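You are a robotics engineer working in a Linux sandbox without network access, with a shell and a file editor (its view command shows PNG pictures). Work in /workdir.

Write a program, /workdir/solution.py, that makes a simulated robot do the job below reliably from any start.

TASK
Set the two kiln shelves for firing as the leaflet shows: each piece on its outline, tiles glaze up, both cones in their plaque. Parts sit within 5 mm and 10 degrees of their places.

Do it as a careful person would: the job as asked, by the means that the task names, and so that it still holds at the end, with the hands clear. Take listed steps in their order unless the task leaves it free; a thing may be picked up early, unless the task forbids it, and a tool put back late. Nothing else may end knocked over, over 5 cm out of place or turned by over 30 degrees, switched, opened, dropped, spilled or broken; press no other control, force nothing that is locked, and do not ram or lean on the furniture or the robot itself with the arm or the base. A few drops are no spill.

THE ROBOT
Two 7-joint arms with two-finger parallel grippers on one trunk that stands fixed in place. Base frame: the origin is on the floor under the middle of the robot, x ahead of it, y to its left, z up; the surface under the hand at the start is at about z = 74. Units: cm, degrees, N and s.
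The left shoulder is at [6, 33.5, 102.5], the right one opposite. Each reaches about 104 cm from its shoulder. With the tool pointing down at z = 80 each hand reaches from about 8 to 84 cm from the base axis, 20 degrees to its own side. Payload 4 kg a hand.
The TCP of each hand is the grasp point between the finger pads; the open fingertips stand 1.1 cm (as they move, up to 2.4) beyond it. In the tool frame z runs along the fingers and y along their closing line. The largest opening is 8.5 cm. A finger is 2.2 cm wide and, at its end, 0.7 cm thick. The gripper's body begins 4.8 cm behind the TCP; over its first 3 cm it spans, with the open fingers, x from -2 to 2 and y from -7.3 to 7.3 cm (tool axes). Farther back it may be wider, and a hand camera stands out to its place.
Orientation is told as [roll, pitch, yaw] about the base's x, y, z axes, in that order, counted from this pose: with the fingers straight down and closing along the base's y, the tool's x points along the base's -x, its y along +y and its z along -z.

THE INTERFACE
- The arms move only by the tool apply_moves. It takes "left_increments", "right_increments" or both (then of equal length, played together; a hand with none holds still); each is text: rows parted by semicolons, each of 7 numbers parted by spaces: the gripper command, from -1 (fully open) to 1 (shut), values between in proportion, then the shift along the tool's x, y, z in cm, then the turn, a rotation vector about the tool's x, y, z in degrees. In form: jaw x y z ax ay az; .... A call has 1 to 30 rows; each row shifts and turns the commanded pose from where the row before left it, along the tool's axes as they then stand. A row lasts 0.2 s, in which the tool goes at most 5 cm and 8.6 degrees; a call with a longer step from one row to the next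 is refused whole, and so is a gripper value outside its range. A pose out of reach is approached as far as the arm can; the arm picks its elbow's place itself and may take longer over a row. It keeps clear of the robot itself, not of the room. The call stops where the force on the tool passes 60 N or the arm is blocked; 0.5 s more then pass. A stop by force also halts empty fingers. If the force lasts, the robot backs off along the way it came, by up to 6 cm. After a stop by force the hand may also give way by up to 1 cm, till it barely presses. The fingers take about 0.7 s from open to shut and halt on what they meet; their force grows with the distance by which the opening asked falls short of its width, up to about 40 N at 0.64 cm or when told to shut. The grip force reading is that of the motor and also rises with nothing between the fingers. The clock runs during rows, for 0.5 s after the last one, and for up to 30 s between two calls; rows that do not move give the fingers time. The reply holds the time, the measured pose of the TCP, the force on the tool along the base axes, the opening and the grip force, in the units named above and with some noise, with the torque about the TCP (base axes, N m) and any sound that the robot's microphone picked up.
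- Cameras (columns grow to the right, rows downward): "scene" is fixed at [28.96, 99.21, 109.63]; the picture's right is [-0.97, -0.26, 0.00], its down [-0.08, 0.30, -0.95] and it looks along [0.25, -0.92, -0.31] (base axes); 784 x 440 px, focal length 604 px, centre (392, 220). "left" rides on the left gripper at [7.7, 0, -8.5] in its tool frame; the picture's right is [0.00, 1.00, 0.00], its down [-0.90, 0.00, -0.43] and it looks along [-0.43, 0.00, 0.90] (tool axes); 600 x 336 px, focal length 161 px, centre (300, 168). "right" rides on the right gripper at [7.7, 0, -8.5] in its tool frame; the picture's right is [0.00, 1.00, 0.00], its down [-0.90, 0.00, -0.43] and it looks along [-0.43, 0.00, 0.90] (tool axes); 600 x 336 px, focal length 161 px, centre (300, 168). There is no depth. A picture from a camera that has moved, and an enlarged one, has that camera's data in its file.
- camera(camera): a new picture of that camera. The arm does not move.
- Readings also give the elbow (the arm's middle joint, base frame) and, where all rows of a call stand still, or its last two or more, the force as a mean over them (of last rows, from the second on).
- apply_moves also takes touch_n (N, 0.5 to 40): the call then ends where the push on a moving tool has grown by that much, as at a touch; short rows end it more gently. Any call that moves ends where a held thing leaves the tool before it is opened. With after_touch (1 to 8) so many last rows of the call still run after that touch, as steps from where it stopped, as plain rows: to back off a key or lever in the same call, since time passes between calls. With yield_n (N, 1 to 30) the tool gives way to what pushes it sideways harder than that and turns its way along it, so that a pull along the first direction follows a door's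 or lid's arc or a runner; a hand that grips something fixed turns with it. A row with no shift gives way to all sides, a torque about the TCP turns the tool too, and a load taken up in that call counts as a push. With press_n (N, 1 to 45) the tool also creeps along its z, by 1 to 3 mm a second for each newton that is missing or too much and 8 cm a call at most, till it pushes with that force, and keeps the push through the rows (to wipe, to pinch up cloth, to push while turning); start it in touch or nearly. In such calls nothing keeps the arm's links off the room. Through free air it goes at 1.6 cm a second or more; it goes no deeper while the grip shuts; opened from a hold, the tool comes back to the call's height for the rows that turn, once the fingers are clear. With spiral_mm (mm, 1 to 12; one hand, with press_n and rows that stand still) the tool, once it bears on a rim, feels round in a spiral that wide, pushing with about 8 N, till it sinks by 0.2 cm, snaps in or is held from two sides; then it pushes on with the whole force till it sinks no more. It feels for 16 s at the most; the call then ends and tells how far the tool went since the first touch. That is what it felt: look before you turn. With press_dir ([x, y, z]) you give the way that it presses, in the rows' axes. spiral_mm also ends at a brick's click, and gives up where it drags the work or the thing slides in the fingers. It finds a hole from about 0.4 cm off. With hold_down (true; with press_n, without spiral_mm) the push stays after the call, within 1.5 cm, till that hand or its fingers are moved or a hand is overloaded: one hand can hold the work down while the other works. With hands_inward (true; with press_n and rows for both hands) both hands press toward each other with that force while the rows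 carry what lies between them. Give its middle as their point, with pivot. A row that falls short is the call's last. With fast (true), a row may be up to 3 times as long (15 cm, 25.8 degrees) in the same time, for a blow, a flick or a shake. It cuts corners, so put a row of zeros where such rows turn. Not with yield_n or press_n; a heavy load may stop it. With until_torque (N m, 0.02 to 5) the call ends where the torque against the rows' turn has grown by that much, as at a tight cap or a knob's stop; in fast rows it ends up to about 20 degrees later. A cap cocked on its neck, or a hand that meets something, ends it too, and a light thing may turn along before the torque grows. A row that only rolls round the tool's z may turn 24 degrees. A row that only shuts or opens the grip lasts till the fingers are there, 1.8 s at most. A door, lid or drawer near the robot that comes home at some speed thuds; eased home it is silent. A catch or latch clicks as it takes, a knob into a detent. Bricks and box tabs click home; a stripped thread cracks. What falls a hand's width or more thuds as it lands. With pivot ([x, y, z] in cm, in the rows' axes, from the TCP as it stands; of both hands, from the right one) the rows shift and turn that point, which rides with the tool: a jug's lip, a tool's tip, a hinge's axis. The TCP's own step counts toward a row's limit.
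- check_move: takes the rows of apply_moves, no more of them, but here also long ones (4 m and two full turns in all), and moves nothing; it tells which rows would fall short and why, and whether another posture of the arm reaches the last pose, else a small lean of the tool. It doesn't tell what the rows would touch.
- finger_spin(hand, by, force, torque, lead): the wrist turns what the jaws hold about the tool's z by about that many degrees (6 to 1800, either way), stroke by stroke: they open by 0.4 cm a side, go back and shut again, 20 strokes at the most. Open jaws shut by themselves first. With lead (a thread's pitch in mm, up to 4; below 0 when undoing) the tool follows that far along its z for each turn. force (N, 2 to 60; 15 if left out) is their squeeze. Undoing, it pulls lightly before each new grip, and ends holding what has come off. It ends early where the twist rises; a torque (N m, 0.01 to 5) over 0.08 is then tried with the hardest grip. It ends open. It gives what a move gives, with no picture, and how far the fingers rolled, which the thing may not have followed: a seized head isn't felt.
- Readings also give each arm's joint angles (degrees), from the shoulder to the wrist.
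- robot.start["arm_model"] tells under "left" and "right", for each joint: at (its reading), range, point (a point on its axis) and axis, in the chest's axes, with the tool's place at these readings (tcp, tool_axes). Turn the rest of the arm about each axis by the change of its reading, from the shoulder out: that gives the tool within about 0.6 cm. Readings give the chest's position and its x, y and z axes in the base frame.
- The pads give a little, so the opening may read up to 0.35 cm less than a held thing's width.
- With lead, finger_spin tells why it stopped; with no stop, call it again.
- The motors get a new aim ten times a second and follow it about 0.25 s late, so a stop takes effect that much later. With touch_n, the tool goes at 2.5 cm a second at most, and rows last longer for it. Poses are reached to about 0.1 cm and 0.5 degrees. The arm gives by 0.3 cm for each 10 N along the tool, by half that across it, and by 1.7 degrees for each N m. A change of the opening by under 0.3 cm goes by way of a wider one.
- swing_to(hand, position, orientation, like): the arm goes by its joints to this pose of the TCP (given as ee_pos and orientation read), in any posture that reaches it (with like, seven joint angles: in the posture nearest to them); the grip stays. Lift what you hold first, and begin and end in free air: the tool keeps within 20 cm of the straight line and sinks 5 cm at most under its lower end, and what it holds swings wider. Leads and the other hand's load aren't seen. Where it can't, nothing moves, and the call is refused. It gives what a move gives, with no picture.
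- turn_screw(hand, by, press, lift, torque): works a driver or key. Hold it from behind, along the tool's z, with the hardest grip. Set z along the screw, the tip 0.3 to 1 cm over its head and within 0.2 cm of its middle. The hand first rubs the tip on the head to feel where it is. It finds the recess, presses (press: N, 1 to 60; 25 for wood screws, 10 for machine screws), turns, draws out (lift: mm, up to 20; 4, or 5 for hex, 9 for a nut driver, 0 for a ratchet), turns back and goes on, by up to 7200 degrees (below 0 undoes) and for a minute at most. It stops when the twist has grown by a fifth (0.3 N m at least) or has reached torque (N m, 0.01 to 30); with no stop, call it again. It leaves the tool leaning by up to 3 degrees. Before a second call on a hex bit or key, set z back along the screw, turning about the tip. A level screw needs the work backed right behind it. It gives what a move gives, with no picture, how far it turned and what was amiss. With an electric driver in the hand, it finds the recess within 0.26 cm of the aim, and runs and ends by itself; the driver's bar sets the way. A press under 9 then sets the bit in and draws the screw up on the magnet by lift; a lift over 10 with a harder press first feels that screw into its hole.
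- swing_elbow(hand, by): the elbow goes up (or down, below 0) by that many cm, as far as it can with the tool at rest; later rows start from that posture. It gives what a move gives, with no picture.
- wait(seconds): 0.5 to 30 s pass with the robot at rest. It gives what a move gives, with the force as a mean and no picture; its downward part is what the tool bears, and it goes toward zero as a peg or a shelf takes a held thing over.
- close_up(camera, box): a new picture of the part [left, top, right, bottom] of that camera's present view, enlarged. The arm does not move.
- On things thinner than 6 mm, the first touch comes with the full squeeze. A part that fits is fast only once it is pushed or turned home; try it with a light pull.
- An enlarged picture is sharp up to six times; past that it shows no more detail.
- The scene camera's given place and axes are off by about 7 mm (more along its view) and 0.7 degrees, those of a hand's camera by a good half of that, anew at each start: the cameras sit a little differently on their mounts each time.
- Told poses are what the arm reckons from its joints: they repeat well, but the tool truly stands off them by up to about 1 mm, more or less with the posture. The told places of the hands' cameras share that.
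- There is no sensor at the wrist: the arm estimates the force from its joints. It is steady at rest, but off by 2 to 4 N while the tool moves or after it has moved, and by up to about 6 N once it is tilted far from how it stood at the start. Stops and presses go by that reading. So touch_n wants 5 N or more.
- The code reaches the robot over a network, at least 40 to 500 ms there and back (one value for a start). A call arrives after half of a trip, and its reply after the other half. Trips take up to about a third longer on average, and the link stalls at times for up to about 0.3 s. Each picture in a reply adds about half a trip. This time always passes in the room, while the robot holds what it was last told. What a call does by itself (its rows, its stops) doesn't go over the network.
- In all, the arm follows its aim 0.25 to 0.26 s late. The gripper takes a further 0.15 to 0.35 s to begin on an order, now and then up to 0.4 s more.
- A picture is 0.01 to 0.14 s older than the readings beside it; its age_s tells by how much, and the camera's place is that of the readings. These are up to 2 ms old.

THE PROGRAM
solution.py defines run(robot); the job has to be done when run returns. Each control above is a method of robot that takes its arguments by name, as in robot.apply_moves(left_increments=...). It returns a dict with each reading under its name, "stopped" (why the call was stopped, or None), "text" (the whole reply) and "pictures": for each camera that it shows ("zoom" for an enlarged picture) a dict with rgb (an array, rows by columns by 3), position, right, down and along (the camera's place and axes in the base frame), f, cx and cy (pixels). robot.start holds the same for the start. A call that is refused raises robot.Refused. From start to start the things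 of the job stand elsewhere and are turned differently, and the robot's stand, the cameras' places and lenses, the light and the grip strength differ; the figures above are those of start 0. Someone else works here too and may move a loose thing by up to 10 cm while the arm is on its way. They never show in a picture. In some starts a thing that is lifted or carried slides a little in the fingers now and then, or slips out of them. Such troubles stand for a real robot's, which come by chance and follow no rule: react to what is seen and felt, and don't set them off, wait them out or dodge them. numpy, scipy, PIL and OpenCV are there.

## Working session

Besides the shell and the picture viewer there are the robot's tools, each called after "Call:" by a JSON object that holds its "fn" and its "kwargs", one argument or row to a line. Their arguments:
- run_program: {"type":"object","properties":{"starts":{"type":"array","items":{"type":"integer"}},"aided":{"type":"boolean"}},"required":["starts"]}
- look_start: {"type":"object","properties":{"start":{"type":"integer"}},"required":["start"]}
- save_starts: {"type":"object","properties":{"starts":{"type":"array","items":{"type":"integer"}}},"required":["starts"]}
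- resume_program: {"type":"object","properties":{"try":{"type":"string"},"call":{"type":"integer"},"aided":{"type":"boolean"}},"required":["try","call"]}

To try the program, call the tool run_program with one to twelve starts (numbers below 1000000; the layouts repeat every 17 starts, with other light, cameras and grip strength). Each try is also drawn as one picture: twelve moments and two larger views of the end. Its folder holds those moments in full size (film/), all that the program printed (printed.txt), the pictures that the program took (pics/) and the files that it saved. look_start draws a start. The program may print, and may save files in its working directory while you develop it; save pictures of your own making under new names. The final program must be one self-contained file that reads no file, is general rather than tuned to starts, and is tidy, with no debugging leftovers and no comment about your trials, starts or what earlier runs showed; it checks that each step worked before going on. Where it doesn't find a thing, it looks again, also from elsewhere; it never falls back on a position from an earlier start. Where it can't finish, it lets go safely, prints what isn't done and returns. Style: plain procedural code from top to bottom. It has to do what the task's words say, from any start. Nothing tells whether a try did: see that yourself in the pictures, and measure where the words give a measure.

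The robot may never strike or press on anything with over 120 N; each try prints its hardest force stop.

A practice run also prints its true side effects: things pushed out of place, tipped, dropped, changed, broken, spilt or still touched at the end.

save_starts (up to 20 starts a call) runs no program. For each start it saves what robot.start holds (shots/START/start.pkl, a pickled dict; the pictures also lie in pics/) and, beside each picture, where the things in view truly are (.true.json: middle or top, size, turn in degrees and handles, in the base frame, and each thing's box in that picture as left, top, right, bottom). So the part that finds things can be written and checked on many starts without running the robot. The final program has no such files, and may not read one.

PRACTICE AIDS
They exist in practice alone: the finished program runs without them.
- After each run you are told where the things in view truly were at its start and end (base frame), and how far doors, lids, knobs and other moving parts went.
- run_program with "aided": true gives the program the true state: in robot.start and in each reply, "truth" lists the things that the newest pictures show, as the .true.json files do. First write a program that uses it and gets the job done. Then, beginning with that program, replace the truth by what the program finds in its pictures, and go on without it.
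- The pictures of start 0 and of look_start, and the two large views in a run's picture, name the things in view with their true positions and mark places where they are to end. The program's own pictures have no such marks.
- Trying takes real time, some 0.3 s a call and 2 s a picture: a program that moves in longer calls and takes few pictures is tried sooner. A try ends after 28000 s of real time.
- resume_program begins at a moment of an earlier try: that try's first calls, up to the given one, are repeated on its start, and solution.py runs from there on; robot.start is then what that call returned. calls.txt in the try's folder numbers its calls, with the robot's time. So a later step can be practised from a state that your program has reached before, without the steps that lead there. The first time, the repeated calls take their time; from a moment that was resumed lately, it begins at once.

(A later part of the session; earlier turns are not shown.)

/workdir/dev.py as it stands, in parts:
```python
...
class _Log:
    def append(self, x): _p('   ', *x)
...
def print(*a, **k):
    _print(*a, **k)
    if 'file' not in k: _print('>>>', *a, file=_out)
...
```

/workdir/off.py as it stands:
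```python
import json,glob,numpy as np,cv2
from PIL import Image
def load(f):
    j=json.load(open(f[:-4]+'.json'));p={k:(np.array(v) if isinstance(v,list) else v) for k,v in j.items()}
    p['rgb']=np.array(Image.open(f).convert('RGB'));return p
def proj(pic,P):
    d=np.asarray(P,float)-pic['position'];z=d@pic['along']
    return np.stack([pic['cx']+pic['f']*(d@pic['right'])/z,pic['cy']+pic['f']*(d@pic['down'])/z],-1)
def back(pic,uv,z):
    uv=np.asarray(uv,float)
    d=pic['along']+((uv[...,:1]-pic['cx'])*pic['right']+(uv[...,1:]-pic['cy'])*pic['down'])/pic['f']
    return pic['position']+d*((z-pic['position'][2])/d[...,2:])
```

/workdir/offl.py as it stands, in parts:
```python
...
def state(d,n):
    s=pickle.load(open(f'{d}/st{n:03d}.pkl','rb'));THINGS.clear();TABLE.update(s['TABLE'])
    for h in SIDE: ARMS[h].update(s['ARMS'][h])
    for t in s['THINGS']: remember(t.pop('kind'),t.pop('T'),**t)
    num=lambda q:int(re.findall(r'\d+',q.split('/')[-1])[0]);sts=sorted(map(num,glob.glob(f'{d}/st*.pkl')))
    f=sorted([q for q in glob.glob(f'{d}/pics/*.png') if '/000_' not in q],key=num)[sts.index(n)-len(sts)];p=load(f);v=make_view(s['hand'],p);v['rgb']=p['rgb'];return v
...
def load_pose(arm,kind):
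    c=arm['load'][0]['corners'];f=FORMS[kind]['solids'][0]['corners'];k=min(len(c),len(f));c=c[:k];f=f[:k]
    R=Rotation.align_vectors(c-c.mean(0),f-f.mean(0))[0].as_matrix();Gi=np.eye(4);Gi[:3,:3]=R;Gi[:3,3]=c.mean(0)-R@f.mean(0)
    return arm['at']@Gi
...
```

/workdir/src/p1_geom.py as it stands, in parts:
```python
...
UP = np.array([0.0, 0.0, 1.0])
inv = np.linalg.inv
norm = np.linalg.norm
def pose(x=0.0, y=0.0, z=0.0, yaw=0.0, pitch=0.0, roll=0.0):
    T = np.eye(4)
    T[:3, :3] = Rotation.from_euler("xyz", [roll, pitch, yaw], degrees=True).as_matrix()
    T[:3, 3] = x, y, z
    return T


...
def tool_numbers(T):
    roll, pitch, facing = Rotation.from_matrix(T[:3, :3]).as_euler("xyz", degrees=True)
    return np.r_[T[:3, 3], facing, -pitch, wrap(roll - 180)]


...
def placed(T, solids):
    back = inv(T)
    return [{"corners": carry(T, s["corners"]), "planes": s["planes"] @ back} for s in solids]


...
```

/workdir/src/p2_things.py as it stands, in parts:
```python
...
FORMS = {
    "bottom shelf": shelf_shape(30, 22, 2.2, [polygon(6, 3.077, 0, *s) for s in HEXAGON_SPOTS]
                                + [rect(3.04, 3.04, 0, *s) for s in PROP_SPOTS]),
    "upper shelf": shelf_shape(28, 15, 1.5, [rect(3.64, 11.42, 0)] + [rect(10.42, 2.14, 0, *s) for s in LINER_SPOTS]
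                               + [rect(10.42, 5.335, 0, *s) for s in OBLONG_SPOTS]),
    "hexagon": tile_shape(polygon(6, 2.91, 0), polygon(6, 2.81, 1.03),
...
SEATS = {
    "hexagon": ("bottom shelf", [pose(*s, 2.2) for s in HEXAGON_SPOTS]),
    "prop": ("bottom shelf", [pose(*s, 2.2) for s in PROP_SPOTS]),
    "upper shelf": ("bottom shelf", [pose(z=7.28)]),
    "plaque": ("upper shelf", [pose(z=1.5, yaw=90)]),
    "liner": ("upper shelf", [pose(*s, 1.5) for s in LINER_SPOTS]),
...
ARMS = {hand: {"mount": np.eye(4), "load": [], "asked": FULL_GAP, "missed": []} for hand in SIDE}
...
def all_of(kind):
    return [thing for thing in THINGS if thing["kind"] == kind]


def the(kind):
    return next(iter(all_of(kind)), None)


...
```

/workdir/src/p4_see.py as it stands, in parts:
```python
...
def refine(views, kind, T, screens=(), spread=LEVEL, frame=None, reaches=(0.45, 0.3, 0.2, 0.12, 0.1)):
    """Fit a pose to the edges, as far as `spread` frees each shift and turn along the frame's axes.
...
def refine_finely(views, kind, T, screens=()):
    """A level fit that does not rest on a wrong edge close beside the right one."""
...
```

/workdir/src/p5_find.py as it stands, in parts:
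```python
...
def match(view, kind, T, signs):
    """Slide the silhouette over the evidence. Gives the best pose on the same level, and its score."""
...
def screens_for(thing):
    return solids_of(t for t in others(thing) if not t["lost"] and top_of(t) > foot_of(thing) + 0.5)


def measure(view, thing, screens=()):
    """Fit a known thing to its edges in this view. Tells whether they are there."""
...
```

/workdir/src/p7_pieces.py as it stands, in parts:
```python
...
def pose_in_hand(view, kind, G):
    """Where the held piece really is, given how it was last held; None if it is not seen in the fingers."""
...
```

View /workdir/my/m.png

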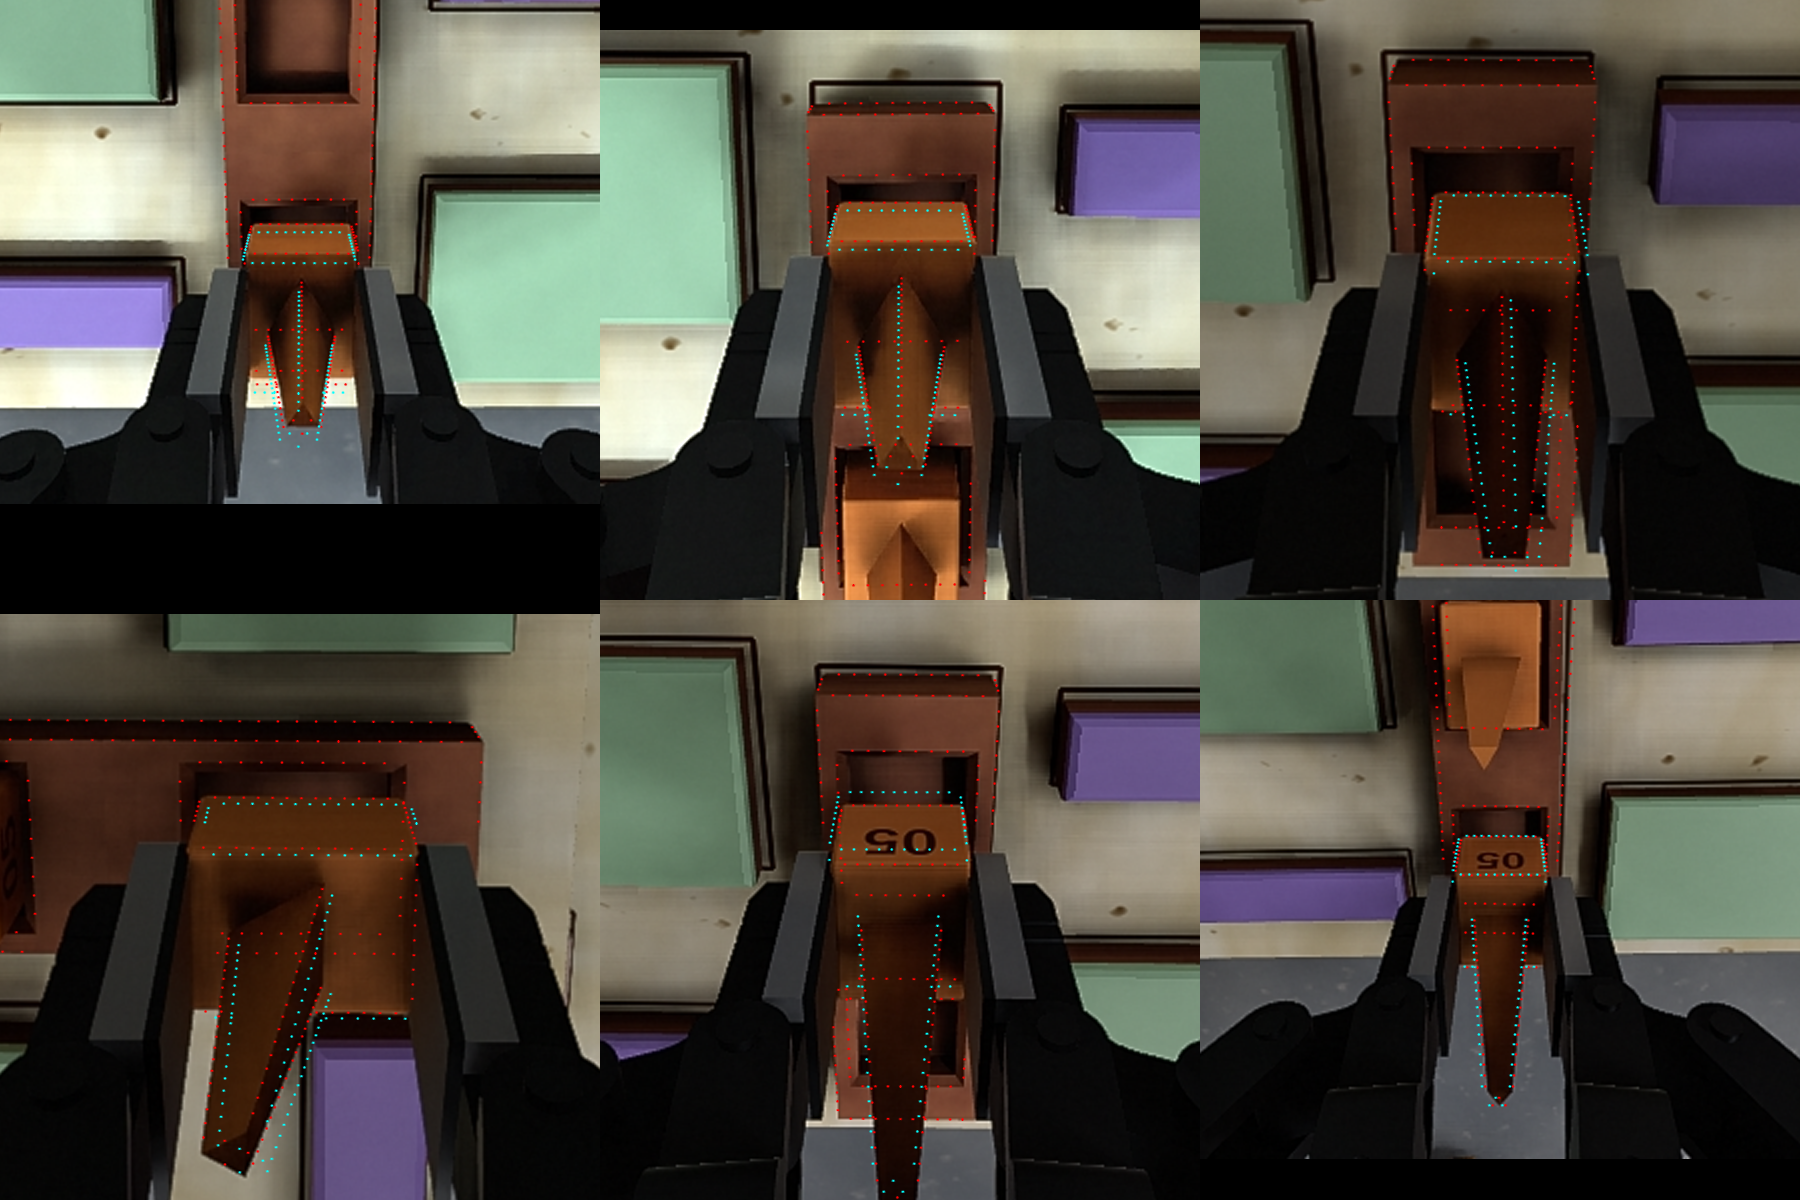

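```bash
cd /workdir && cat > t28.py <<'E'
from offl import *
from multiprocessing import Pool
def one(d):
    L=open(d+'/log.txt').read().split('\n');n=0;cur=None;out=[];mv=[]
    for l in L:
        m=re.match(r'(\d+) close_up',l)
        if m: n=int(m.group(1))
        m=re.match(r'\d+ apply_moves +[\d.]+ \w+ n\d+ \[([^\]]*)\] \[([^\]]*)\] gap [\d.]+ F\[([^\]]*)\]',l)
        if m: mv.append(np.array(','.join(m.groups()).split(','),float))
        if 'in hand cone' in l: cur=dict(d=d,n=n)
        if 'lowered to' in l and cur: cur.update(low=np.array(re.findall(r'-?\d+\.\d*',l),float),mv=mv[-2:])
        m=re.match(r' +seat cone (\d)',l)
        if m and cur and 'low' in cur: out.append({**cur,'after':n,'seat':int(m.group(1))});cur=None
    res=[]
    for c in out:
        v=state(d,c['n']);arm=ARMS[v['hand']];E=load_pose(arm,'cone');at=arm['at'].copy()
        T=pose_in_hand(v,'cone',inv(E)@at);held=placed(T,FORMS['cone']['solids']);P=the('plaque');U=the('upper shelf')
        measure(v,P,held);S,ss=refine_finely([v],'upper shelf',U['T'],held+screens_for(U));P0=P['T'].copy()
        tips=at@pose(z=2);alts=[]
        for sp in ((.4,.15,.2,.2,.3,.5),(.4,.15,.05,.5,1.5,.5),(.4,.15,.2,.5,1.5,.5)):
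            A,sa=refine([v],'cone',E,spread=sp,frame=tips,reaches=(.25,.2,.12,.1,.1));alts.append((A,sa))
        Pz=refine([v],'plaque',P0,held+screens_for(P),spread=(1,1,.3,0,0,15))[0]
        pocket=(inv(S)@P0@SEATS['cone'][1][c['seat']])
        w=state(d,c['after']);P=the('plaque');U=the('upper shelf')
        cone=min(all_of('cone'),key=lambda q:norm(q['T'][:2,3]-(U['T']@pocket)[:2,3]))
        measure(w,cone);C=cone['T'].copy();ok=measure(w,P);S2,s2=refine_finely([w],'upper shelf',U['T'],screens_for(U))
        x=at[:3,0]*[1,1,0]/norm(at[:2,0]);ax=np.array([x,[x[1],-x[0],0],UP]);toT=lambda q:ax@q
        R=S[:3,:3]
        res.append({**c,'hand':v['hand'],'pitch':tool_numbers(at)[4],'ih':toT((T-E)[:3,3]),'alts':[toT((A-T)[:3,3]) for A,_ in alts],'sa':[a[1] for a in alts],'pz':toT((Pz-P0)[:3,3]),
            'err':toT(R@((inv(S2)@C)-pocket)[:3,3]),'nudge':toT(R@((inv(S2)@P['T']@SEATS['cone'][1][c['seat']])-pocket)[:3,3]),'low':toT(c['low']),'pre':toT(c['mv'][0][:3]-c['mv'][1][:3]+c['low']),'F':toT(c['mv'][1][6:]-c['mv'][0][6:]),'ss':(ss,s2),'lean':x@T[:3,0],'gap':arm['gap']})
    return res
if __name__=='__main__':
    rows=sum(Pool(2).map(one,sorted(sum((glob.glob(a) for a in sys.argv[1:]),[]))),[]);pickle.dump(rows,open('my/t28.pkl','wb'))
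    np.set_printoptions(precision=2,floatmode='fixed',sign=' ')
    for r in rows:
        if '043' in r['d']: print(r['d'][5:],r['n'],r['hand'][0],'p%3d'%round(r['pitch']),'ln%2d'%round(r['lean']),'err',r['err'][:2],'ndg',r['nudge'][:2],'ih',r['ih'][:2],'low',r['low'],'pre',r['pre'][:2],'alt',r['alts'][2],'pz',r['pz'][[0,2]],np.array(r['ss']))
E
time OMP_NUM_THREADS=1 python3 t28.py 'runs/03[89]_start*' 'runs/043_start*'
```

```text
043_start51 345 l p 12 ln 1 err [-0.15  0.00] ndg [-0.10 -0.06] ih [ 0.24  0.05] low [-0.03  0.06  0.18] pre [ 0.06 -0.00] alt [-0.04 -0.00 -0.13] pz [-0.00  0.12] [ 0.97  0.83]
043_start51 358 l p 22 ln 1 err [-0.13 -0.03] ndg [-0.14 -0.01] ih [ 0.19  0.04] low [ 0.09  0.02  0.04] pre [-0.03  0.01] alt [-0.01  0.00 -0.07] pz [ 0.01  0.07] [ 0.98  1.00]
043_start51 424 r p  0 ln 1 err [ 0.07  0.04] ndg [ 0.01  0.01] ih [-0.06 -0.03] low [ 0.04  0.03  0.02] pre [-0.03  0.01] alt [-0.03 -0.00 -0.06] pz [ 0.01  0.11] [ 0.99  1.00]
043_start51 437 r p  0 ln 1 err [ 0.08  0.01] ndg [ 0.02 -0.02] ih [-0.01 -0.03] low [-0.00 -0.01  0.06] pre [ 0.02 -0.00] alt [ 0.04 -0.00  0.03] pz [ 0.06  0.12] [ 1.00  0.99]
043_start51 462 r p  0 ln 1 err [ 0.07  0.01] ndg [ 0.02  0.02] ih [-0.04 -0.03] low [ 0.03 -0.02  0.01] pre [ 0.01  0.00] alt [-0.01  0.00 -0.04] pz [ 0.00  0.19] [ 0.97  1.00]
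043_start53 325 l p  0 ln-1 err [ 0.02 -0.06] ndg [ 0.01 -0.01] ih [-0.05  0.10] low [-0.02  0.05  0.02] pre [ 0.02  0.08] alt [ 0.00 -0.00  0.01] pz [-0.00 -0.00] [ 0.97  1.00]
043_start53 353 l p  0 ln-1 err [-0.08 -0.09] ndg [-0.05 -0.03] ih [ 0.04  0.09] low [ 0.01 -0.03  0.05] pre [-0.01 -0.02] alt [-0.02  0.00 -0.02] pz [ 0.00  0.02] [ 0.92  1.00]
043_start54 363 l p  0 ln 1 err [ 0.00 -0.11] ndg [ 0.00 -0.06] ih [-0.00  0.05] low [ 0.02  0.04  0.05] pre [-0.01 -0.02] alt [-0.08  0.00 -0.13] pz [ 0.02  0.15] [ 0.96  1.00]
043_start54 376 l p 12 ln 1 err [ 0.12 -0.18] ndg [ 0.08 -0.11] ih [-0.10  0.04] low [ 0.09 -0.03  0.02] pre [-0.17  0.03] alt [ 0.00  0.01 -0.01] pz [ 0.07  0.15] [ 1.00  1.00]
043_start55 397 l p  0 ln 1 err [-0.14  0.17] ndg [-0.13  0.11] ih [ 0.05 -0.13] low [-0.08 -0.01  0.08] pre [ 0.02  0.04] alt [-0.02 -0.00 -0.04] pz [ 0.06  0.09] [ 1.00  0.99]
043_start55 410 l p 12 ln 0 err [ 0.08  0.19] ndg [ 0.02  0.11] ih [ 0.09 -0.12] low [ 0.02 -0.03  0.00] pre [-0.07 -0.03] alt [ 0.01  0.01  0.01] pz [ 0.02  0.07] [ 0.86  0.96]
043_start60 376 l p 12 ln-1 err [ 0.11 -0.07] ndg [ 0.08 -0.03] ih [-0.30  0.01] low [-0.04 -0.01  0.00] pre [ 0.01  0.00] alt [ 0.03  0.00 -0.01] pz [ 0.02  0.05] [ 1.00  1.00]
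043_start60 389 l p  0 ln 1 err [ 0.03  0.01] ndg [ 0.01 -0.01] ih [-0.22  0.02] low [-0.01  0.02  0.06] pre [-0.10 -0.02] alt [ 0.03 -0.01  0.03] pz [ 0.03  0.08] [ 1.00  1.00]
043_start62 337 l p 12 ln 1 err [-0.03 -0.07] ndg [ 0.03 -0.01] ih [ 0.20  0.02] low [-0.00 -0.02  0.03] pre [ 0.03  0.02] alt [-0.02  0.00 -0.09] pz [-0.00  0.10] [ 0.99  0.84]
043_start62 350 l p 22 ln 1 err [-0.20 -0.08] ndg [-0.16 -0.09] ih [ 0.03  0.03] low [-0.04  0.00  0.06] pre [ 0.04 -0.02] alt [-0.01  0.01 -0.03] pz [ 0.01  0.06] [ 1.00  1.00]
043_start62 379 r p  0 ln 1 err [ 0.03 -0.02] ndg [-0.04  0.03] ih [-0.05 -0.02] low [ 0.02 -0.02  0.02] pre [-0.02 -0.02] alt [-0.01  0.00 -0.03] pz [ 0.00  0.27] [ 0.99  1.00]
043_start62 444 r p  0 ln 1 err [ 0.01  0.04] ndg [-0.00 -0.01] ih [-0.06 -0.01] low [-0.04  0.06 -0.01] pre [ 0.05 -0.01] alt [-0.02  0.00 -0.02] pz [ 0.02  0.14] [ 0.99  1.00]
043_start62 457 r p  0 ln 1 err [ 0.03  0.05] ndg [ 0.00 -0.02] ih [ 0.02 -0.01] low [-0.03  0.07 -0.01] pre [-0.06 -0.08] alt [ 0.00  0.00  0.00] pz [ 0.07  0.17] [ 1.00  0.99]
043_start76 370 l p 22 ln 1 err [-0.01 -0.01] ndg [ 0.02 -0.00] ih [ 0.02  0.05] low [ 0.02  0.05  0.03] pre [ 0.04  0.00] alt [-0.00  0.00 -0.05] pz [ 0.01  0.14] [ 0.98  1.00]
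043_start76 384 l p-22 ln-1 err [ 0.11 -0.06] ndg [ 0.02 -0.01] ih [-0.03  0.03] low [ 0.04 -0.03  0.03] pre [-0.03  0.05] alt [ 0.02  0.00 -0.00] pz [ 0.09  0.11] [ 1.00  1.00]
043_start77 331 l p 12 ln-1 err [-0.15 -0.12] ndg [-0.09 -0.07] ih [ 0.28  0.08] low [-0.03  0.04  0.02] pre [ 0.05 -0.04] alt [-0.00 -0.00 -0.05] pz [ 0.03  0.05] [ 1.00  1.00]
043_start77 344 l p  0 ln 1 err [ 0.04 -0.06] ndg [-0.04 -0.00] ih [ 0.13  0.08] low [-0.03 -0.04  0.04] pre [ 0.04  0.02] alt [ 0.02  0.00 -0.01] pz [ 0.07  0.12] [ 0.98  1.00]
043_start78 339 l p  0 ln-1 err [ 0.15 -0.13] ndg [ 0.06 -0.10] ih [-0.26  0.05] low [ 0.01 -0.05 -0.03] pre [-0.02  0.03] alt [ 0.07  0.00  0.09] pz [ 0.08  0.09] [ 0.97  1.00]
043_start78 352 l p  0 ln-1 err [-0.02 -0.07] ndg [-0.05 -0.10] ih [-0.04  0.05] low [ 0.03  0.04  0.14] pre [-0.03  0.00] alt [-0.07 -0.01 -0.14] pz [ 0.03  0.14] [ 0.99  1.00]
043_start79 342 l p 12 ln 1 err [-0.09  0.02] ndg [-0.06  0.01] ih [ 0.04  0.03] low [-0.01 -0.00 -0.01] pre [-0.03 -0.03] alt [-0.01 -0.00 -0.04] pz [-0.00  0.06] [ 0.99  0.76]
043_start79 355 l p 22 ln 1 err [-0.06  0.00] ndg [-0.02 -0.00] ih [ 0.14  0.03] low [ 0.04 -0.01  0.03] pre [ 0.02 -0.01] alt [ 0.01 -0.01 -0.07] pz [ 0.00  0.07] [ 1.00  1.00]
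043_start80 435 l p 22 ln-1 err [ 0.10 -0.11] ndg [ 0.04 -0.07] ih [-0.16  0.02] low [ 0.03 -0.02 -0.08] pre [-0.06 -0.01] alt [ 0.00  0.01  0.02] pz [ 0.09  0.13] [ 1.00  1.00]
043_start80 448 l p 12 ln-1 err [ 0.06 -0.08] ndg [ 0.00 -0.02] ih [-0.04  0.02] low [-0.06  0.04  0.03] pre [ 0.04 -0.03] alt [-0.00  0.00 -0.00] pz [ 0.00  0.11] [ 1.00  0.86]
043_start85 362 l p 12 ln 1 err [-0.24 -0.02] ndg [-0.19  0.04] ih [ 0.19  0.05] low [-0.01  0.07  0.43] pre [ 0.04  0.00] alt [-0.08 -0.00 -0.27] pz [ 0.00  0.08] [ 0.99  0.74]
043_start85 375 l p 12 ln 1 err [-0.07 -0.12] ndg [ 0.00 -0.04] ih [ 0.15  0.04] low [ 0.03 -0.04 -0.02] pre [ 0.02  0.00] alt [ 0.00  0.01  0.01] pz [ 0.02  0.08] [ 1.00  1.00]
real	0m30.426s
user	0m58.681s
sys	0m0.356s
```

```bash
cd /workdir; wc -l src/*.py solution.py final_042.py; grep -n "def line_up" -A75 src/p7_pieces.py
```

```text
   135 src/p1_geom.py
   222 src/p2_things.py
   184 src/p3_move.py
   187 src/p4_see.py
   253 src/p5_find.py
   107 src/p5_stray.py
   260 src/p6_plan.py
   499 src/p7_pieces.py
   180 src/p8_shelf.py
    36 src/p9_run.py
  2132 solution.py
  2033 final_042.py
  6228 total
259:def line_up(robot, hand, kind, G, support, seat):
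260-    """Steer the held piece to just over its seat, a pose on the support. Gives how it is held, or None."""
261-    arm, fine = ARMS[hand], support["kind"] == "plaque"
262-    for _ in range(5):
263-        close = look_closely(robot, hand, placed(arm["at"], arm["load"]) + support["solids"] * fine)
264-        T = pose_in_hand(close, kind, G)
265-        if T is None:
266-            return None
267-        if not fine:
268-            # The fingers centre a piece as they let go of it, and a small shift along them is half noise.
269-            x, y, _ = (T - arm["at"] @ inv(G))[:3, 3] @ arm["at"][:3, :3]
270-            T = moved(T, -arm["at"][:3, :3] @ [np.clip(x / 2, -0.1, 0.1), y, 0])
271-        G = inv(T) @ arm["at"]
272-        arm["load"] = placed(inv(G), FORMS[kind]["solids"])
273-        held = placed(arm["at"], arm["load"])
274-        if support["solids"] and not measure(close if fine else look(robot, hand), support, held):
275-            support["lost"] = True
276-            return None
277-        over = moved(support["T"] @ seat @ G, APPROACH * UP)
278-        if np.all(apart(over, arm["at"]) < (0.4, 4)):
279-            return G
280-        if not go(robot, hand, over, over):
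281-            return None
282-
283-
284-def lower(robot, hand, target):
285-    """Lower the held piece gently, making good on the way what the arm is off. Tells how much too high it stops."""
286-    arm = ARMS[hand]
287-    if go(robot, hand, *[moved(target, 1.2 * UP)] * 2):
288-        arm["aim"] = arm["at"]
289-        go(robot, hand, *(moved(target, height * UP) for height in (1.1, 0.5, 0.2, 0, 0)), touch_n=8)
290-    LOG.append(("lowered to", (ARMS[hand]["at"][:3, 3] - target[:3, 3]).round(2)))
291-    return arm["at"][2, 3] - target[2, 3]
292-
293-
294-def put(robot, plan, support=None):
295-    """Carry the held piece to its goal and set it down. Gives the piece, if it was let go there."""
296-    hand, kind, grip, G = plan["hand"], plan["piece"]["kind"], plan["grip"], plan["grip"]["G"]
297-    support = support or {"kind": "table", "T": np.eye(4), "solids": []}
298-    seat = inv(support["T"]) @ plan["goal"]
299-    for _ in range(3):
300-        arrived = travel(robot, hand, moved(support["T"] @ seat @ G, APPROACH * UP))
301-        G = line_up(robot, hand, kind, G, support, seat) if arrived and holding(hand, grip) else None
302-        if G is None or not holding(hand, grip):
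303-            break
304-        if lower(robot, hand, support["T"] @ seat @ G) < 0.55:
305-            piece = remember(kind, support["T"] @ seat, range=np.inf, astray=tilt_of(seat) > 5)
306-            let_go(robot, hand, grip)
307-            return piece
308-    set_aside_held(robot, hand, grip, plan["piece"])
309-
310-
311-def set_aside_held(robot, hand, grip, piece):
312-    """Put what the hand holds down on the bare table, the way up that it lay; if it has slipped out, look for it."""
313-    arm, kind, G = ARMS[hand], piece["kind"], grip["G"]
314-    goals = [(T, cost + put_cost(hand, piece, T, grip)) for T, cost in [*free_spots(piece), (piece["T"], 15)]]
315-    for goal, _ in sorted(goals, key=lambda goal: goal[1])[:6]:
316-        if not holding(hand, grip) or travel(robot, hand, moved(goal @ G, 2 * APPROACH * UP)):
317-            break
318-    near = arm["at"][:3, 3]
319-    if holding(hand, grip):
320-        drop = levels(placed(arm["at"], arm["load"]))[0] - floor_at(near)
321-        go(robot, hand, moved(arm["aim"], -drop * UP), pace=0.2, touch_n=8)
322-    else:
323-        print(f"The {kind} slipped out of the fingers; looking for it.")
324-        near = (near + piece["T"][:3, 3]) / 2
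325-    let_go(robot, hand, grip)
326-    recover(robot, kind, np.r_[near[:2], TABLE["z"]])
327-
328-
329-def hand_over(robot, plan):
330-    """Pass the held piece to the other hand, which takes it from its upper side and sets it on the table."""
331-    giver, taker, given, taken, piece = (plan[key] for key in ("hand", "taker", "grip", "taken", "piece"))
332-    kind, G = piece["kind"], None
333-    if travel(robot, giver, meeting(giver, given, taken) @ given["G"]) and holding(giver, given):
334-        T = pose_in_hand(look_closely(robot, giver, placed(ARMS[giver]["at"], ARMS[giver]["load"])), kind, given["G"])
```

```bash
cd /workdir; cat t28.py; python3 - <<'E'
import pickle,numpy as np
r=pickle.load(open('my/t28.pkl','rb'))
print(len(r)); print(r[0])
E
```

```text
from offl import *
from multiprocessing import Pool
def one(d):
    L=open(d+'/log.txt').read().split('\n');n=0;cur=None;out=[];mv=[]
    for l in L:
        m=re.match(r'(\d+) close_up',l)
        if m: n=int(m.group(1))
        m=re.match(r'\d+ apply_moves +[\d.]+ \w+ n\d+ \[([^\]]*)\] \[([^\]]*)\] gap [\d.]+ F\[([^\]]*)\]',l)
        if m: mv.append(np.array(','.join(m.groups()).split(','),float))
        if 'in hand cone' in l: cur=dict(d=d,n=n)
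        if 'lowered to' in l and cur: cur.update(low=np.array(re.findall(r'-?\d+\.\d*',l),float),mv=mv[-2:])
        m=re.match(r' +seat cone (\d)',l)
        if m and cur and 'low' in cur: out.append({**cur,'after':n,'seat':int(m.group(1))});cur=None
    res=[]
    for c in out:
        v=state(d,c['n']);arm=ARMS[v['hand']];E=load_pose(arm,'cone');at=arm['at'].copy()
        T=pose_in_hand(v,'cone',inv(E)@at);held=placed(T,FORMS['cone']['solids']);P=the('plaque');U=the('upper shelf')
        measure(v,P,held);S,ss=refine_finely([v],'upper shelf',U['T'],held+screens_for(U));P0=P['T'].copy()
        tips=at@pose(z=2);alts=[]
        for sp in ((.4,.15,.2,.2,.3,.5),(.4,.15,.05,.5,1.5,.5),(.4,.15,.2,.5,1.5,.5)):
            A,sa=refine([v],'cone',E,spread=sp,frame=tips,reaches=(.25,.2,.12,.1,.1));alts.append((A,sa))
        Pz=refine([v],'plaque',P0,held+screens_for(P),spread=(1,1,.3,0,0,15))[0]
        pocket=(inv(S)@P0@SEATS['cone'][1][c['seat']])
        w=state(d,c['after']);P=the('plaque');U=the('upper shelf')
        cone=min(all_of('cone'),key=lambda q:norm(q['T'][:2,3]-(U['T']@pocket)[:2,3]))
        measure(w,cone);C=cone['T'].copy();ok=measure(w,P);S2,s2=refine_finely([w],'upper shelf',U['T'],screens_for(U))
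        x=at[:3,0]*[1,1,0]/norm(at[:2,0]);ax=np.array([x,[x[1],-x[0],0],UP]);toT=lambda q:ax@q
        R=S[:3,:3]
        res.append({**c,'hand':v['hand'],'pitch':tool_numbers(at)[4],'ih':toT((T-E)[:3,3]),'alts':[toT((A-T)[:3,3]) for A,_ in alts],'sa':[a[1] for a in alts],'pz':toT((Pz-P0)[:3,3]),
            'err':toT(R@((inv(S2)@C)-pocket)[:3,3]),'nudge':toT(R@((inv(S2)@P['T']@SEATS['cone'][1][c['seat']])-pocket)[:3,3]),'low':toT(c['low']),'pre':toT(c['mv'][0][:3]-c['mv'][1][:3]+c['low']),'F':toT(c['mv'][1][6:]-c['mv'][0][6:]),'ss':(ss,s2),'lean':x@T[:3,0],'gap':arm['gap']})
    return res
if __name__=='__main__':
    rows=sum(Pool(2).map(one,sorted(sum((glob.glob(a) for a in sys.argv[1:]),[]))),[]);pickle.dump(rows,open('my/t28.pkl','wb'))
    np.set_printoptions(precision=2,floatmode='fixed',sign=' ')
    for r in rows:
        if '043' in r['d']: print(r['d'][5:],r['n'],r['hand'][0],'p%3d'%round(r['pitch']),'ln%2d'%round(r['lean']),'err',r['err'][:2],'ndg',r['nudge'][:2],'ih',r['ih'][:2],'low',r['low'],'pre',r['pre'][:2],'alt',r['alts'][2],'pz',r['pz'][[0,2]],np.array(r['ss']))
84
{'d': 'runs/038_start51', 'n': 348, 'low': array([0.04014727, 0.01970271, 0.        ]), 'mv': [array([ 54.44, -14.56,  88.  ,   0.  ,  12.  , 179.6 ,  -0.8 ,   0.3 ,
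        -1.5 ]), array([ 54.54, -14.64,  86.75,   0.  ,  12.  , 179.1 ,   0.3 ,   0.7 ,
         0.2 ])], 'after': 354, 'seat': 0, 'hand': 'left', 'pitch': np.float64(11.945860346829106), 'ih': array([0.26734198, 0.0117806 , 0.06448835]), 'alts': [array([ 0.00995007, -0.00012626,  0.02732253]), array([ 0.00738321, -0.00107727, -0.00437345]), array([ 0.01167541, -0.00097837,  0.01162051])], 'sa': [np.float64(0.8125), np.float64(0.8035714285714286), np.float64(0.8125)], 'pz': array([-0.00137843,  0.00224469,  0.17141186]), 'err': array([-9.13805352e-02, -6.17604498e-02, -4.44089210e-15]), 'nudge': array([-2.86158404e-02, -4.05908061e-02, -4.44089210e-16]), 'pre': array([-0.06044345, -0.05955325,  1.25      ]), 'F': array([ 1.09700237, -0.40814923,  1.7       ]), 'ss': (np.float64(0.9880952380952381), np.float64(0.8913043478260869)), 'lean': np.float64(0.9999995199405439), 'gap': 2.81}
```

```bash
cd /workdir; sed -n 1,258p src/p7_pieces.py
```

```text
# ---------------------------------------------------------------- looking over the table

def survey_views(robot, shift):
    """Pictures of the whole table, from places that differ by the shift."""
    for hand, side in SIDE.items():
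        for x, y, z, pitch in ((44, 13, 24, 5), (63, 13, 21, 38), (66, 42, 21, 38), (44, 42, 24, 5)):
            take_turn(robot, hand)
            goal = tool_pose(x + shift / 2, side * (y - shift), TABLE["z"] + z - shift / 3, 3 * shift * side, pitch)
            travel(robot, hand, goal, FULL_GAP) if THINGS else go(robot, hand, goal)
            yield look(robot, hand)


def view_pose(hand, target, distance, turn, pitch):
    """The tool pose from which the camera, turned that far from outward, has the target well in view."""
    T = tool_pose(0, 0, 0, bearing(target - shoulder(hand)) + turn, pitch)
    return moved(T, target - carry(T @ ARMS[hand]["camera"], [0, -0.2 * distance, distance]))


def nearer_hand(point):
    return min(SIDE, key=lambda hand: norm(point - shoulder(hand)))


def watch(robot, hand, point, distance=21, turn=0):
    """Bring the camera over that point, as nearly so turned as the arm and the room allow."""
    goals = [(view_pose(hand, point, distance + farther, turn + aside, pitch),
              abs(aside) / 10 + abs(pitch - 12) / 8 + farther)
             for aside, pitch, farther in product((0, 45, -45, 90, -90), (0, 12, 25, 40), (0, 6))]
    goal = min(goals, key=lambda g: g[1] + way_cost(hand, [g[0], g[0]], FULL_GAP))[0]
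    take_turn(robot, hand)
    return travel(robot, hand, goal, FULL_GAP)


def shelf_views(robot, hand, shelf):
    """Enlarged pictures of the shelf from several sides."""
    take_turn(robot, hand)
    for turn, pitch, distance in ((-95, 12, 24), (0, 20, 29), (0, 0, 18), (95, 12, 22)):
        goal = view_pose(hand, shelf["T"][:3, 3] + 2 * UP, distance, turn, pitch)
        if strain(hand, goal) < np.inf and travel(robot, hand, goal, FULL_GAP):
            yield look_closely(robot, hand, shelf["solids"])


def calibrate(robot):
    """Learn from the nearest shelf how each camera sits on its hand, so that both see the table at one level."""
    sights, heights = [], []
    for hand in SIDE:
        shelf = min(shelves(), key=lambda s: norm(s["T"][:3, 3] - shoulder(hand)))
        views = list(shelf_views(robot, hand, shelf))
        if len(views) < 3 or not fit_mount(views, shelf, height_spread=1):
            return False
        sights.append((views, shelf))
        heights.append(foot_of(shelf) - STAND_HEIGHT * (shelf["kind"] == "upper shelf"))
    TABLE["z"] = np.mean(heights)
    for shelf, height in zip(shelves(), (0, STAND_HEIGHT)):
        set_pose(shelf, moved(shelf["T"], (TABLE["z"] + height - foot_of(shelf)) * UP))
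    return all(fit_mount(views, shelf, height_spread=0) for views, shelf in sights)


def survey(robot):
    """Find the shelves, the leaflet and the pieces, and calibrate both cameras."""
    for shift in (0, 8, -8):
        views = [sort_colours(view) for view in survey_views(robot, shift)]
        forget(*THINGS)
        for kind, T in (("bottom shelf", find_shelf(views, "bottom shelf", TABLE["z"])),
                        ("leaflet", find_leaflet(views)),
                        ("upper shelf", find_shelf(views, "upper shelf", TABLE["z"] + STAND_HEIGHT))):
            if T is not None:
                remember(kind, T)
        if len(THINGS) == 3 and calibrate(robot):
            set_pose(the("leaflet"), refine(views, "leaflet", the("leaflet")["T"], reaches=(1.2, 0.8, 0.5, 0.3))[0])
            remember("wall", pose(*the("leaflet")["T"][:3, 3]))
            remember("stand", moved(the("upper shelf")["T"], -STAND_HEIGHT * UP))
            for view in views:
                study(view)
            return True
    return False


def look_around(robot, spot, width):
    """Whole and enlarged pictures of a spot, from three sides."""
    hand, views, closes = nearer_hand(spot), [], []
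    for side in (90, 180, 270):
        watch(robot, hand, spot + 9 * heading(bearing(spot - shoulder(hand)) + side))
        views.append(sort_colours(look(robot, hand)))
        closes.append(look_closely(robot, hand, [solid(rect(width, width, 0) + spot, spot + UP)]))
    return views, closes


def examine(robot, kind, spot):
    """If a piece of this kind lies at the spot, any way up, remember it and tell so."""
    found = fit_stray(*look_around(robot, spot, 14), kind, spot)
    if found:
        T, flat = found
        middle = middle_of(kind, T)
        forget(*(t for t in THINGS if t["kind"] in PIECES and norm(middle_of(t["kind"], t["T"]) - middle) < 0.9))
        forget(*[t for t in all_of(kind) if t["lost"]][:1])
        remember(kind, T, range=21, astray=not flat or tilt_of(T) > 1)
    return bool(found)


def search(robot, kinds, shift):
    """Look over the table again until one more piece of these kinds is known."""
    def count():
        return sum(not piece["lost"] for kind in kinds for piece in all_of(kind))

    known = count()
    for view in survey_views(robot, shift):
        study(view)
        if count() > known or any(examine(robot, kind, spot) for kind in filter(missing, kinds)
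                                  for spot in stray_spots(view, kind)[:2]):
            return
    seated = [piece for piece in all_of("hexagon") if piece["seat"] is not None]
    if "hexagon" in kinds and missing("hexagon") and seated:
        T = fit_stacked(look_around(robot, np.mean([piece["T"][:3, 3] for piece in seated], axis=0), 20)[1], seated)
        if T is not None:
            remember("hexagon", T, range=21, astray=True)


def recover(robot, kind, near):
    """Find a piece that has fallen or been pushed to somewhere near this point."""
    hand = nearer_hand(near)
    watch(robot, hand, near, 27)
    view = sort_colours(look(robot, hand))
    doubt_pieces(view)
    any(examine(robot, kind, spot) for spot in sorted(stray_spots(view, kind)[:3], key=lambda spot: norm(spot - near)))
    study(view)
    if missing(kind):
        search(robot, [kind], 0)


def find_again(robot, shelf):
    """Find a shelf that may have been moved, from up to three sides."""
    kind, before, hand, views = shelf["kind"], shelf["T"], nearer_hand(shelf["T"][:3, 3]), []
    for turn, distance in ((0, 34), (60, 30), (-60, 30)):
        watch(robot, hand, before[:3, 3], distance, turn)
        views.append(sort_colours(look(robot, hand)))
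        for T in (fit_shelf(views, kind, before, screens_for(shelf)), find_shelf(views, kind, before[2, 3])):
            if T is not None:
                set_pose_with_load(shelf, min(all_turns(kind, T), key=lambda P: apart(P, before)[1]))
                study(views[-1])
                shelf["lost"] = False
                return True
    return False


def shelves_in_place(robot):
    return all(find_again(robot, shelf) for shelf in shelves() if shelf["lost"])


# ---------------------------------------------------------------- picking and putting

def loose(kind):
    return [piece for piece in all_of(kind) if piece["seat"] is None and not piece["lost"] and not piece["astray"]]


def seat_poses(kind, seat):
    """The poses in which a piece sits right on that seat. The second cone leans the way of the first."""
    T = the(SEATS[kind][0])["T"] @ SEATS[kind][1][seat]
    if kind != "cone":
        return all_turns(kind, T)
    first = [cone for cone in all_of(kind) if cone["seat"] not in (None, seat) and not cone["lost"]]
    return [P for P in (T, T @ pose(yaw=180)) if all(P[:3, 0] @ cone["T"][:3, 0] > 0 for cone in first)]


def sits(piece, seat, distance, angle):
    errors = [apart(piece["T"], T) for T in seat_poses(piece["kind"], seat)]
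    return any(e[0] < distance and e[1] < angle for e in errors)


def holding(hand, grip):
    return -0.6 < ARMS[hand]["gap"] - grip["width"] < 0.4


def rise(robot, hand, by=HOVER):
    T = moved(ARMS[hand]["aim"], by * UP)
    return go(robot, hand, T, T)


def let_go(robot, hand, grip):
    ARMS[hand]["load"] = []
    set_gap(robot, hand, grip["width"] + RELEASE)
    rise(robot, hand)


def confirm(robot, hand, piece):
    """Look at a piece under the hand. Gives it, measured anew, or one like it that lies there; else None."""
    kind, spot = piece["kind"], piece["T"]
    view = study(look(robot, hand))
    there = [p for p in all_of(kind) if not p["lost"] and np.all(np.abs(p["T"] - spot)[:3, 3] < (1.7, 1.7, 0.5))]
    if there:
        close = look_closely(robot, hand, there[0]["solids"])
        if kind == "cone" and not there[0]["astray"]:
            fits = [refine([close], kind, there[0]["T"] @ pose(yaw=yaw), screens_for(there[0]))
                    for yaw in (0, 90, 180, 270)]
            LOG.append(("cone turns", [round(f[1], 2) for f in fits]))
            set_pose(there[0], max(fits, key=lambda fit: fit[1])[0])
        if measure(close, there[0]) or measure(view, there[0]):
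            return there[0], view
    forget(*there, piece)
    return None, view


def pick(robot, plan, goals):
    """Look at the piece from close above and take it. Gives the plan by which it is held, or None."""
    for _ in range(4):
        hand = plan["hand"]
        take_turn(robot, hand)
        hover = moved(plan["piece"]["T"] @ plan["grip"]["G"], HOVER * UP)
        if not travel(robot, hand, hover, plan["grip"]["width"] + 1.4):
            return None
        piece = confirm(robot, hand, plan["piece"])[0]
        plan = piece and plan_move(piece, goals)
        if not plan or plan["blockers"] or any(shelf["lost"] for shelf in shelves()):
            return None
        grip = plan["grip"]
        target = piece["T"] @ grip["G"]
        if plan["hand"] == hand and np.all(apart(moved(target, HOVER * UP), hover) < (1.5, 12)):
            break
    else:
        return None
    arm = ARMS[hand]
    arm["asked"] = grip["width"] + plan["opening"]
    over = moved(target, HOVER * UP)
    go(robot, hand, over, over, moved(target, 1.5 * UP), target, target, touch_n=10)
    if apart(arm["at"], target)[0] < 0.35:
        set_gap(robot, hand, grip["width"] - 1.2)
        if holding(hand, grip):
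            forget(piece)
            arm["load"] = placed(inv(grip["G"]), FORMS[piece["kind"]]["solids"])
            return plan
    print(f"The {piece['kind']} was not where the fingers closed; looking again.")
    let_go(robot, hand, grip)
    forget(piece)
    recover(robot, piece["kind"], piece["T"][:3, 3])
    return None


def pose_in_hand(view, kind, G):
    """Where the held piece really is, given how it was last held; None if it is not seen in the fingers."""
    tips = ARMS[view["hand"]]["at"] @ pose(z=2)
    expected = ARMS[view["hand"]]["at"] @ inv(G)

    def fit(x, z, turn, spread):
        slid = tips @ pose(x - 0.6 * z, 0, z, pitch=turn) @ inv(tips) @ expected
        T, share = refine([view], kind, slid, spread=spread, frame=tips, reaches=(0.25, 0.2, 0.12, 0.1))
        return T, share, share + closeness(view, kind, T) - apart(T, expected) @ [0.08, 0.012]

    T, share, score = fit(0, 0, 0, (0.4, 0.15, 0.05, 0.2, 0.3, 0.5))
    if score < 1.7:
        starts = [*product((0, 0.35, -0.35, 0.7, -0.7, 1.1), (0, 0.5, 1), (0, 5, -5, 14, -14))]
        if kind == "prop":
            starts += [(0.6 * z + x, z, turn) for x, z, turn in product((0, 0.4, -0.4), (1.4, 2, 2.6), (0, 8, -8))]
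        slides = [fit(x, z, turn, (0.8, 0.15, 0.08, 0.3, 0.5 + abs(turn), 0.5)) for x, z, turn in starts]
        T, share, _ = max([(T, share, score + 0.25), *slides], key=lambda fit: fit[2])
        LOG.append(("gain", round(max(s[2] for s in slides) - score, 2)))
    LOG.append(("in hand " + kind, untwist(inv(tips) @ T @ inv(expected) @ tips).round(2), round(share, 2), round(score, 2)))
    return T if share > (0.7 if kind == "prop" else 0.4) else None
```

```bash
cd /workdir; python3 - <<'E'
import pickle,numpy as np
r=pickle.load(open('my/t28.pkl','rb'))
r=[q for q in r if min(q['ss'])>0.6]
print(len(r))
for ax in (0,1):
    ih=np.array([q['ih'][ax] for q in r]);e=np.array([q['err'][ax] for q in r]);nd=np.array([q['nudge'][ax] for q in r]);low=np.array([q['low'][ax] for q in r])
    for name,y in (('err',e),('nudge',nd)):
        A=np.c_[ih,low,np.ones(len(r))];c,*_=np.linalg.lstsq(A,y,rcond=None)
        print(ax,name,'rms',np.sqrt((y**2).mean()).round(3),'coef',c.round(2),'res',(y-A@c).std().round(3),'ih rms',ih.std().round(3),ih.mean().round(3))
    corr=np.clip(ih/2,-.1,.1) if ax==0 else ih
    print(' with fix rms',np.sqrt(((e+corr)**2).mean()).round(3),'max',abs(e+corr).max().round(2),'before max',abs(e).max().round(2))
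E
```

```text
83
0 err rms 0.103 coef [-0.49  0.79 -0.01] res 0.075 ih rms 0.127 -0.006
0 nudge rms 0.07 coef [-0.27  0.4  -0.02] res 0.057 ih rms 0.127 -0.006
 with fix rms 0.082 max 0.19 before max 0.27
1 err rms 0.096 coef [-1.33  0.92 -0.01] res 0.056 ih rms 0.052 0.006
1 nudge rms 0.068 coef [-0.76  0.48 -0.01] res 0.052 ih rms 0.052 0.006
 with fix rms 0.068 max 0.24 before max 0.24
```

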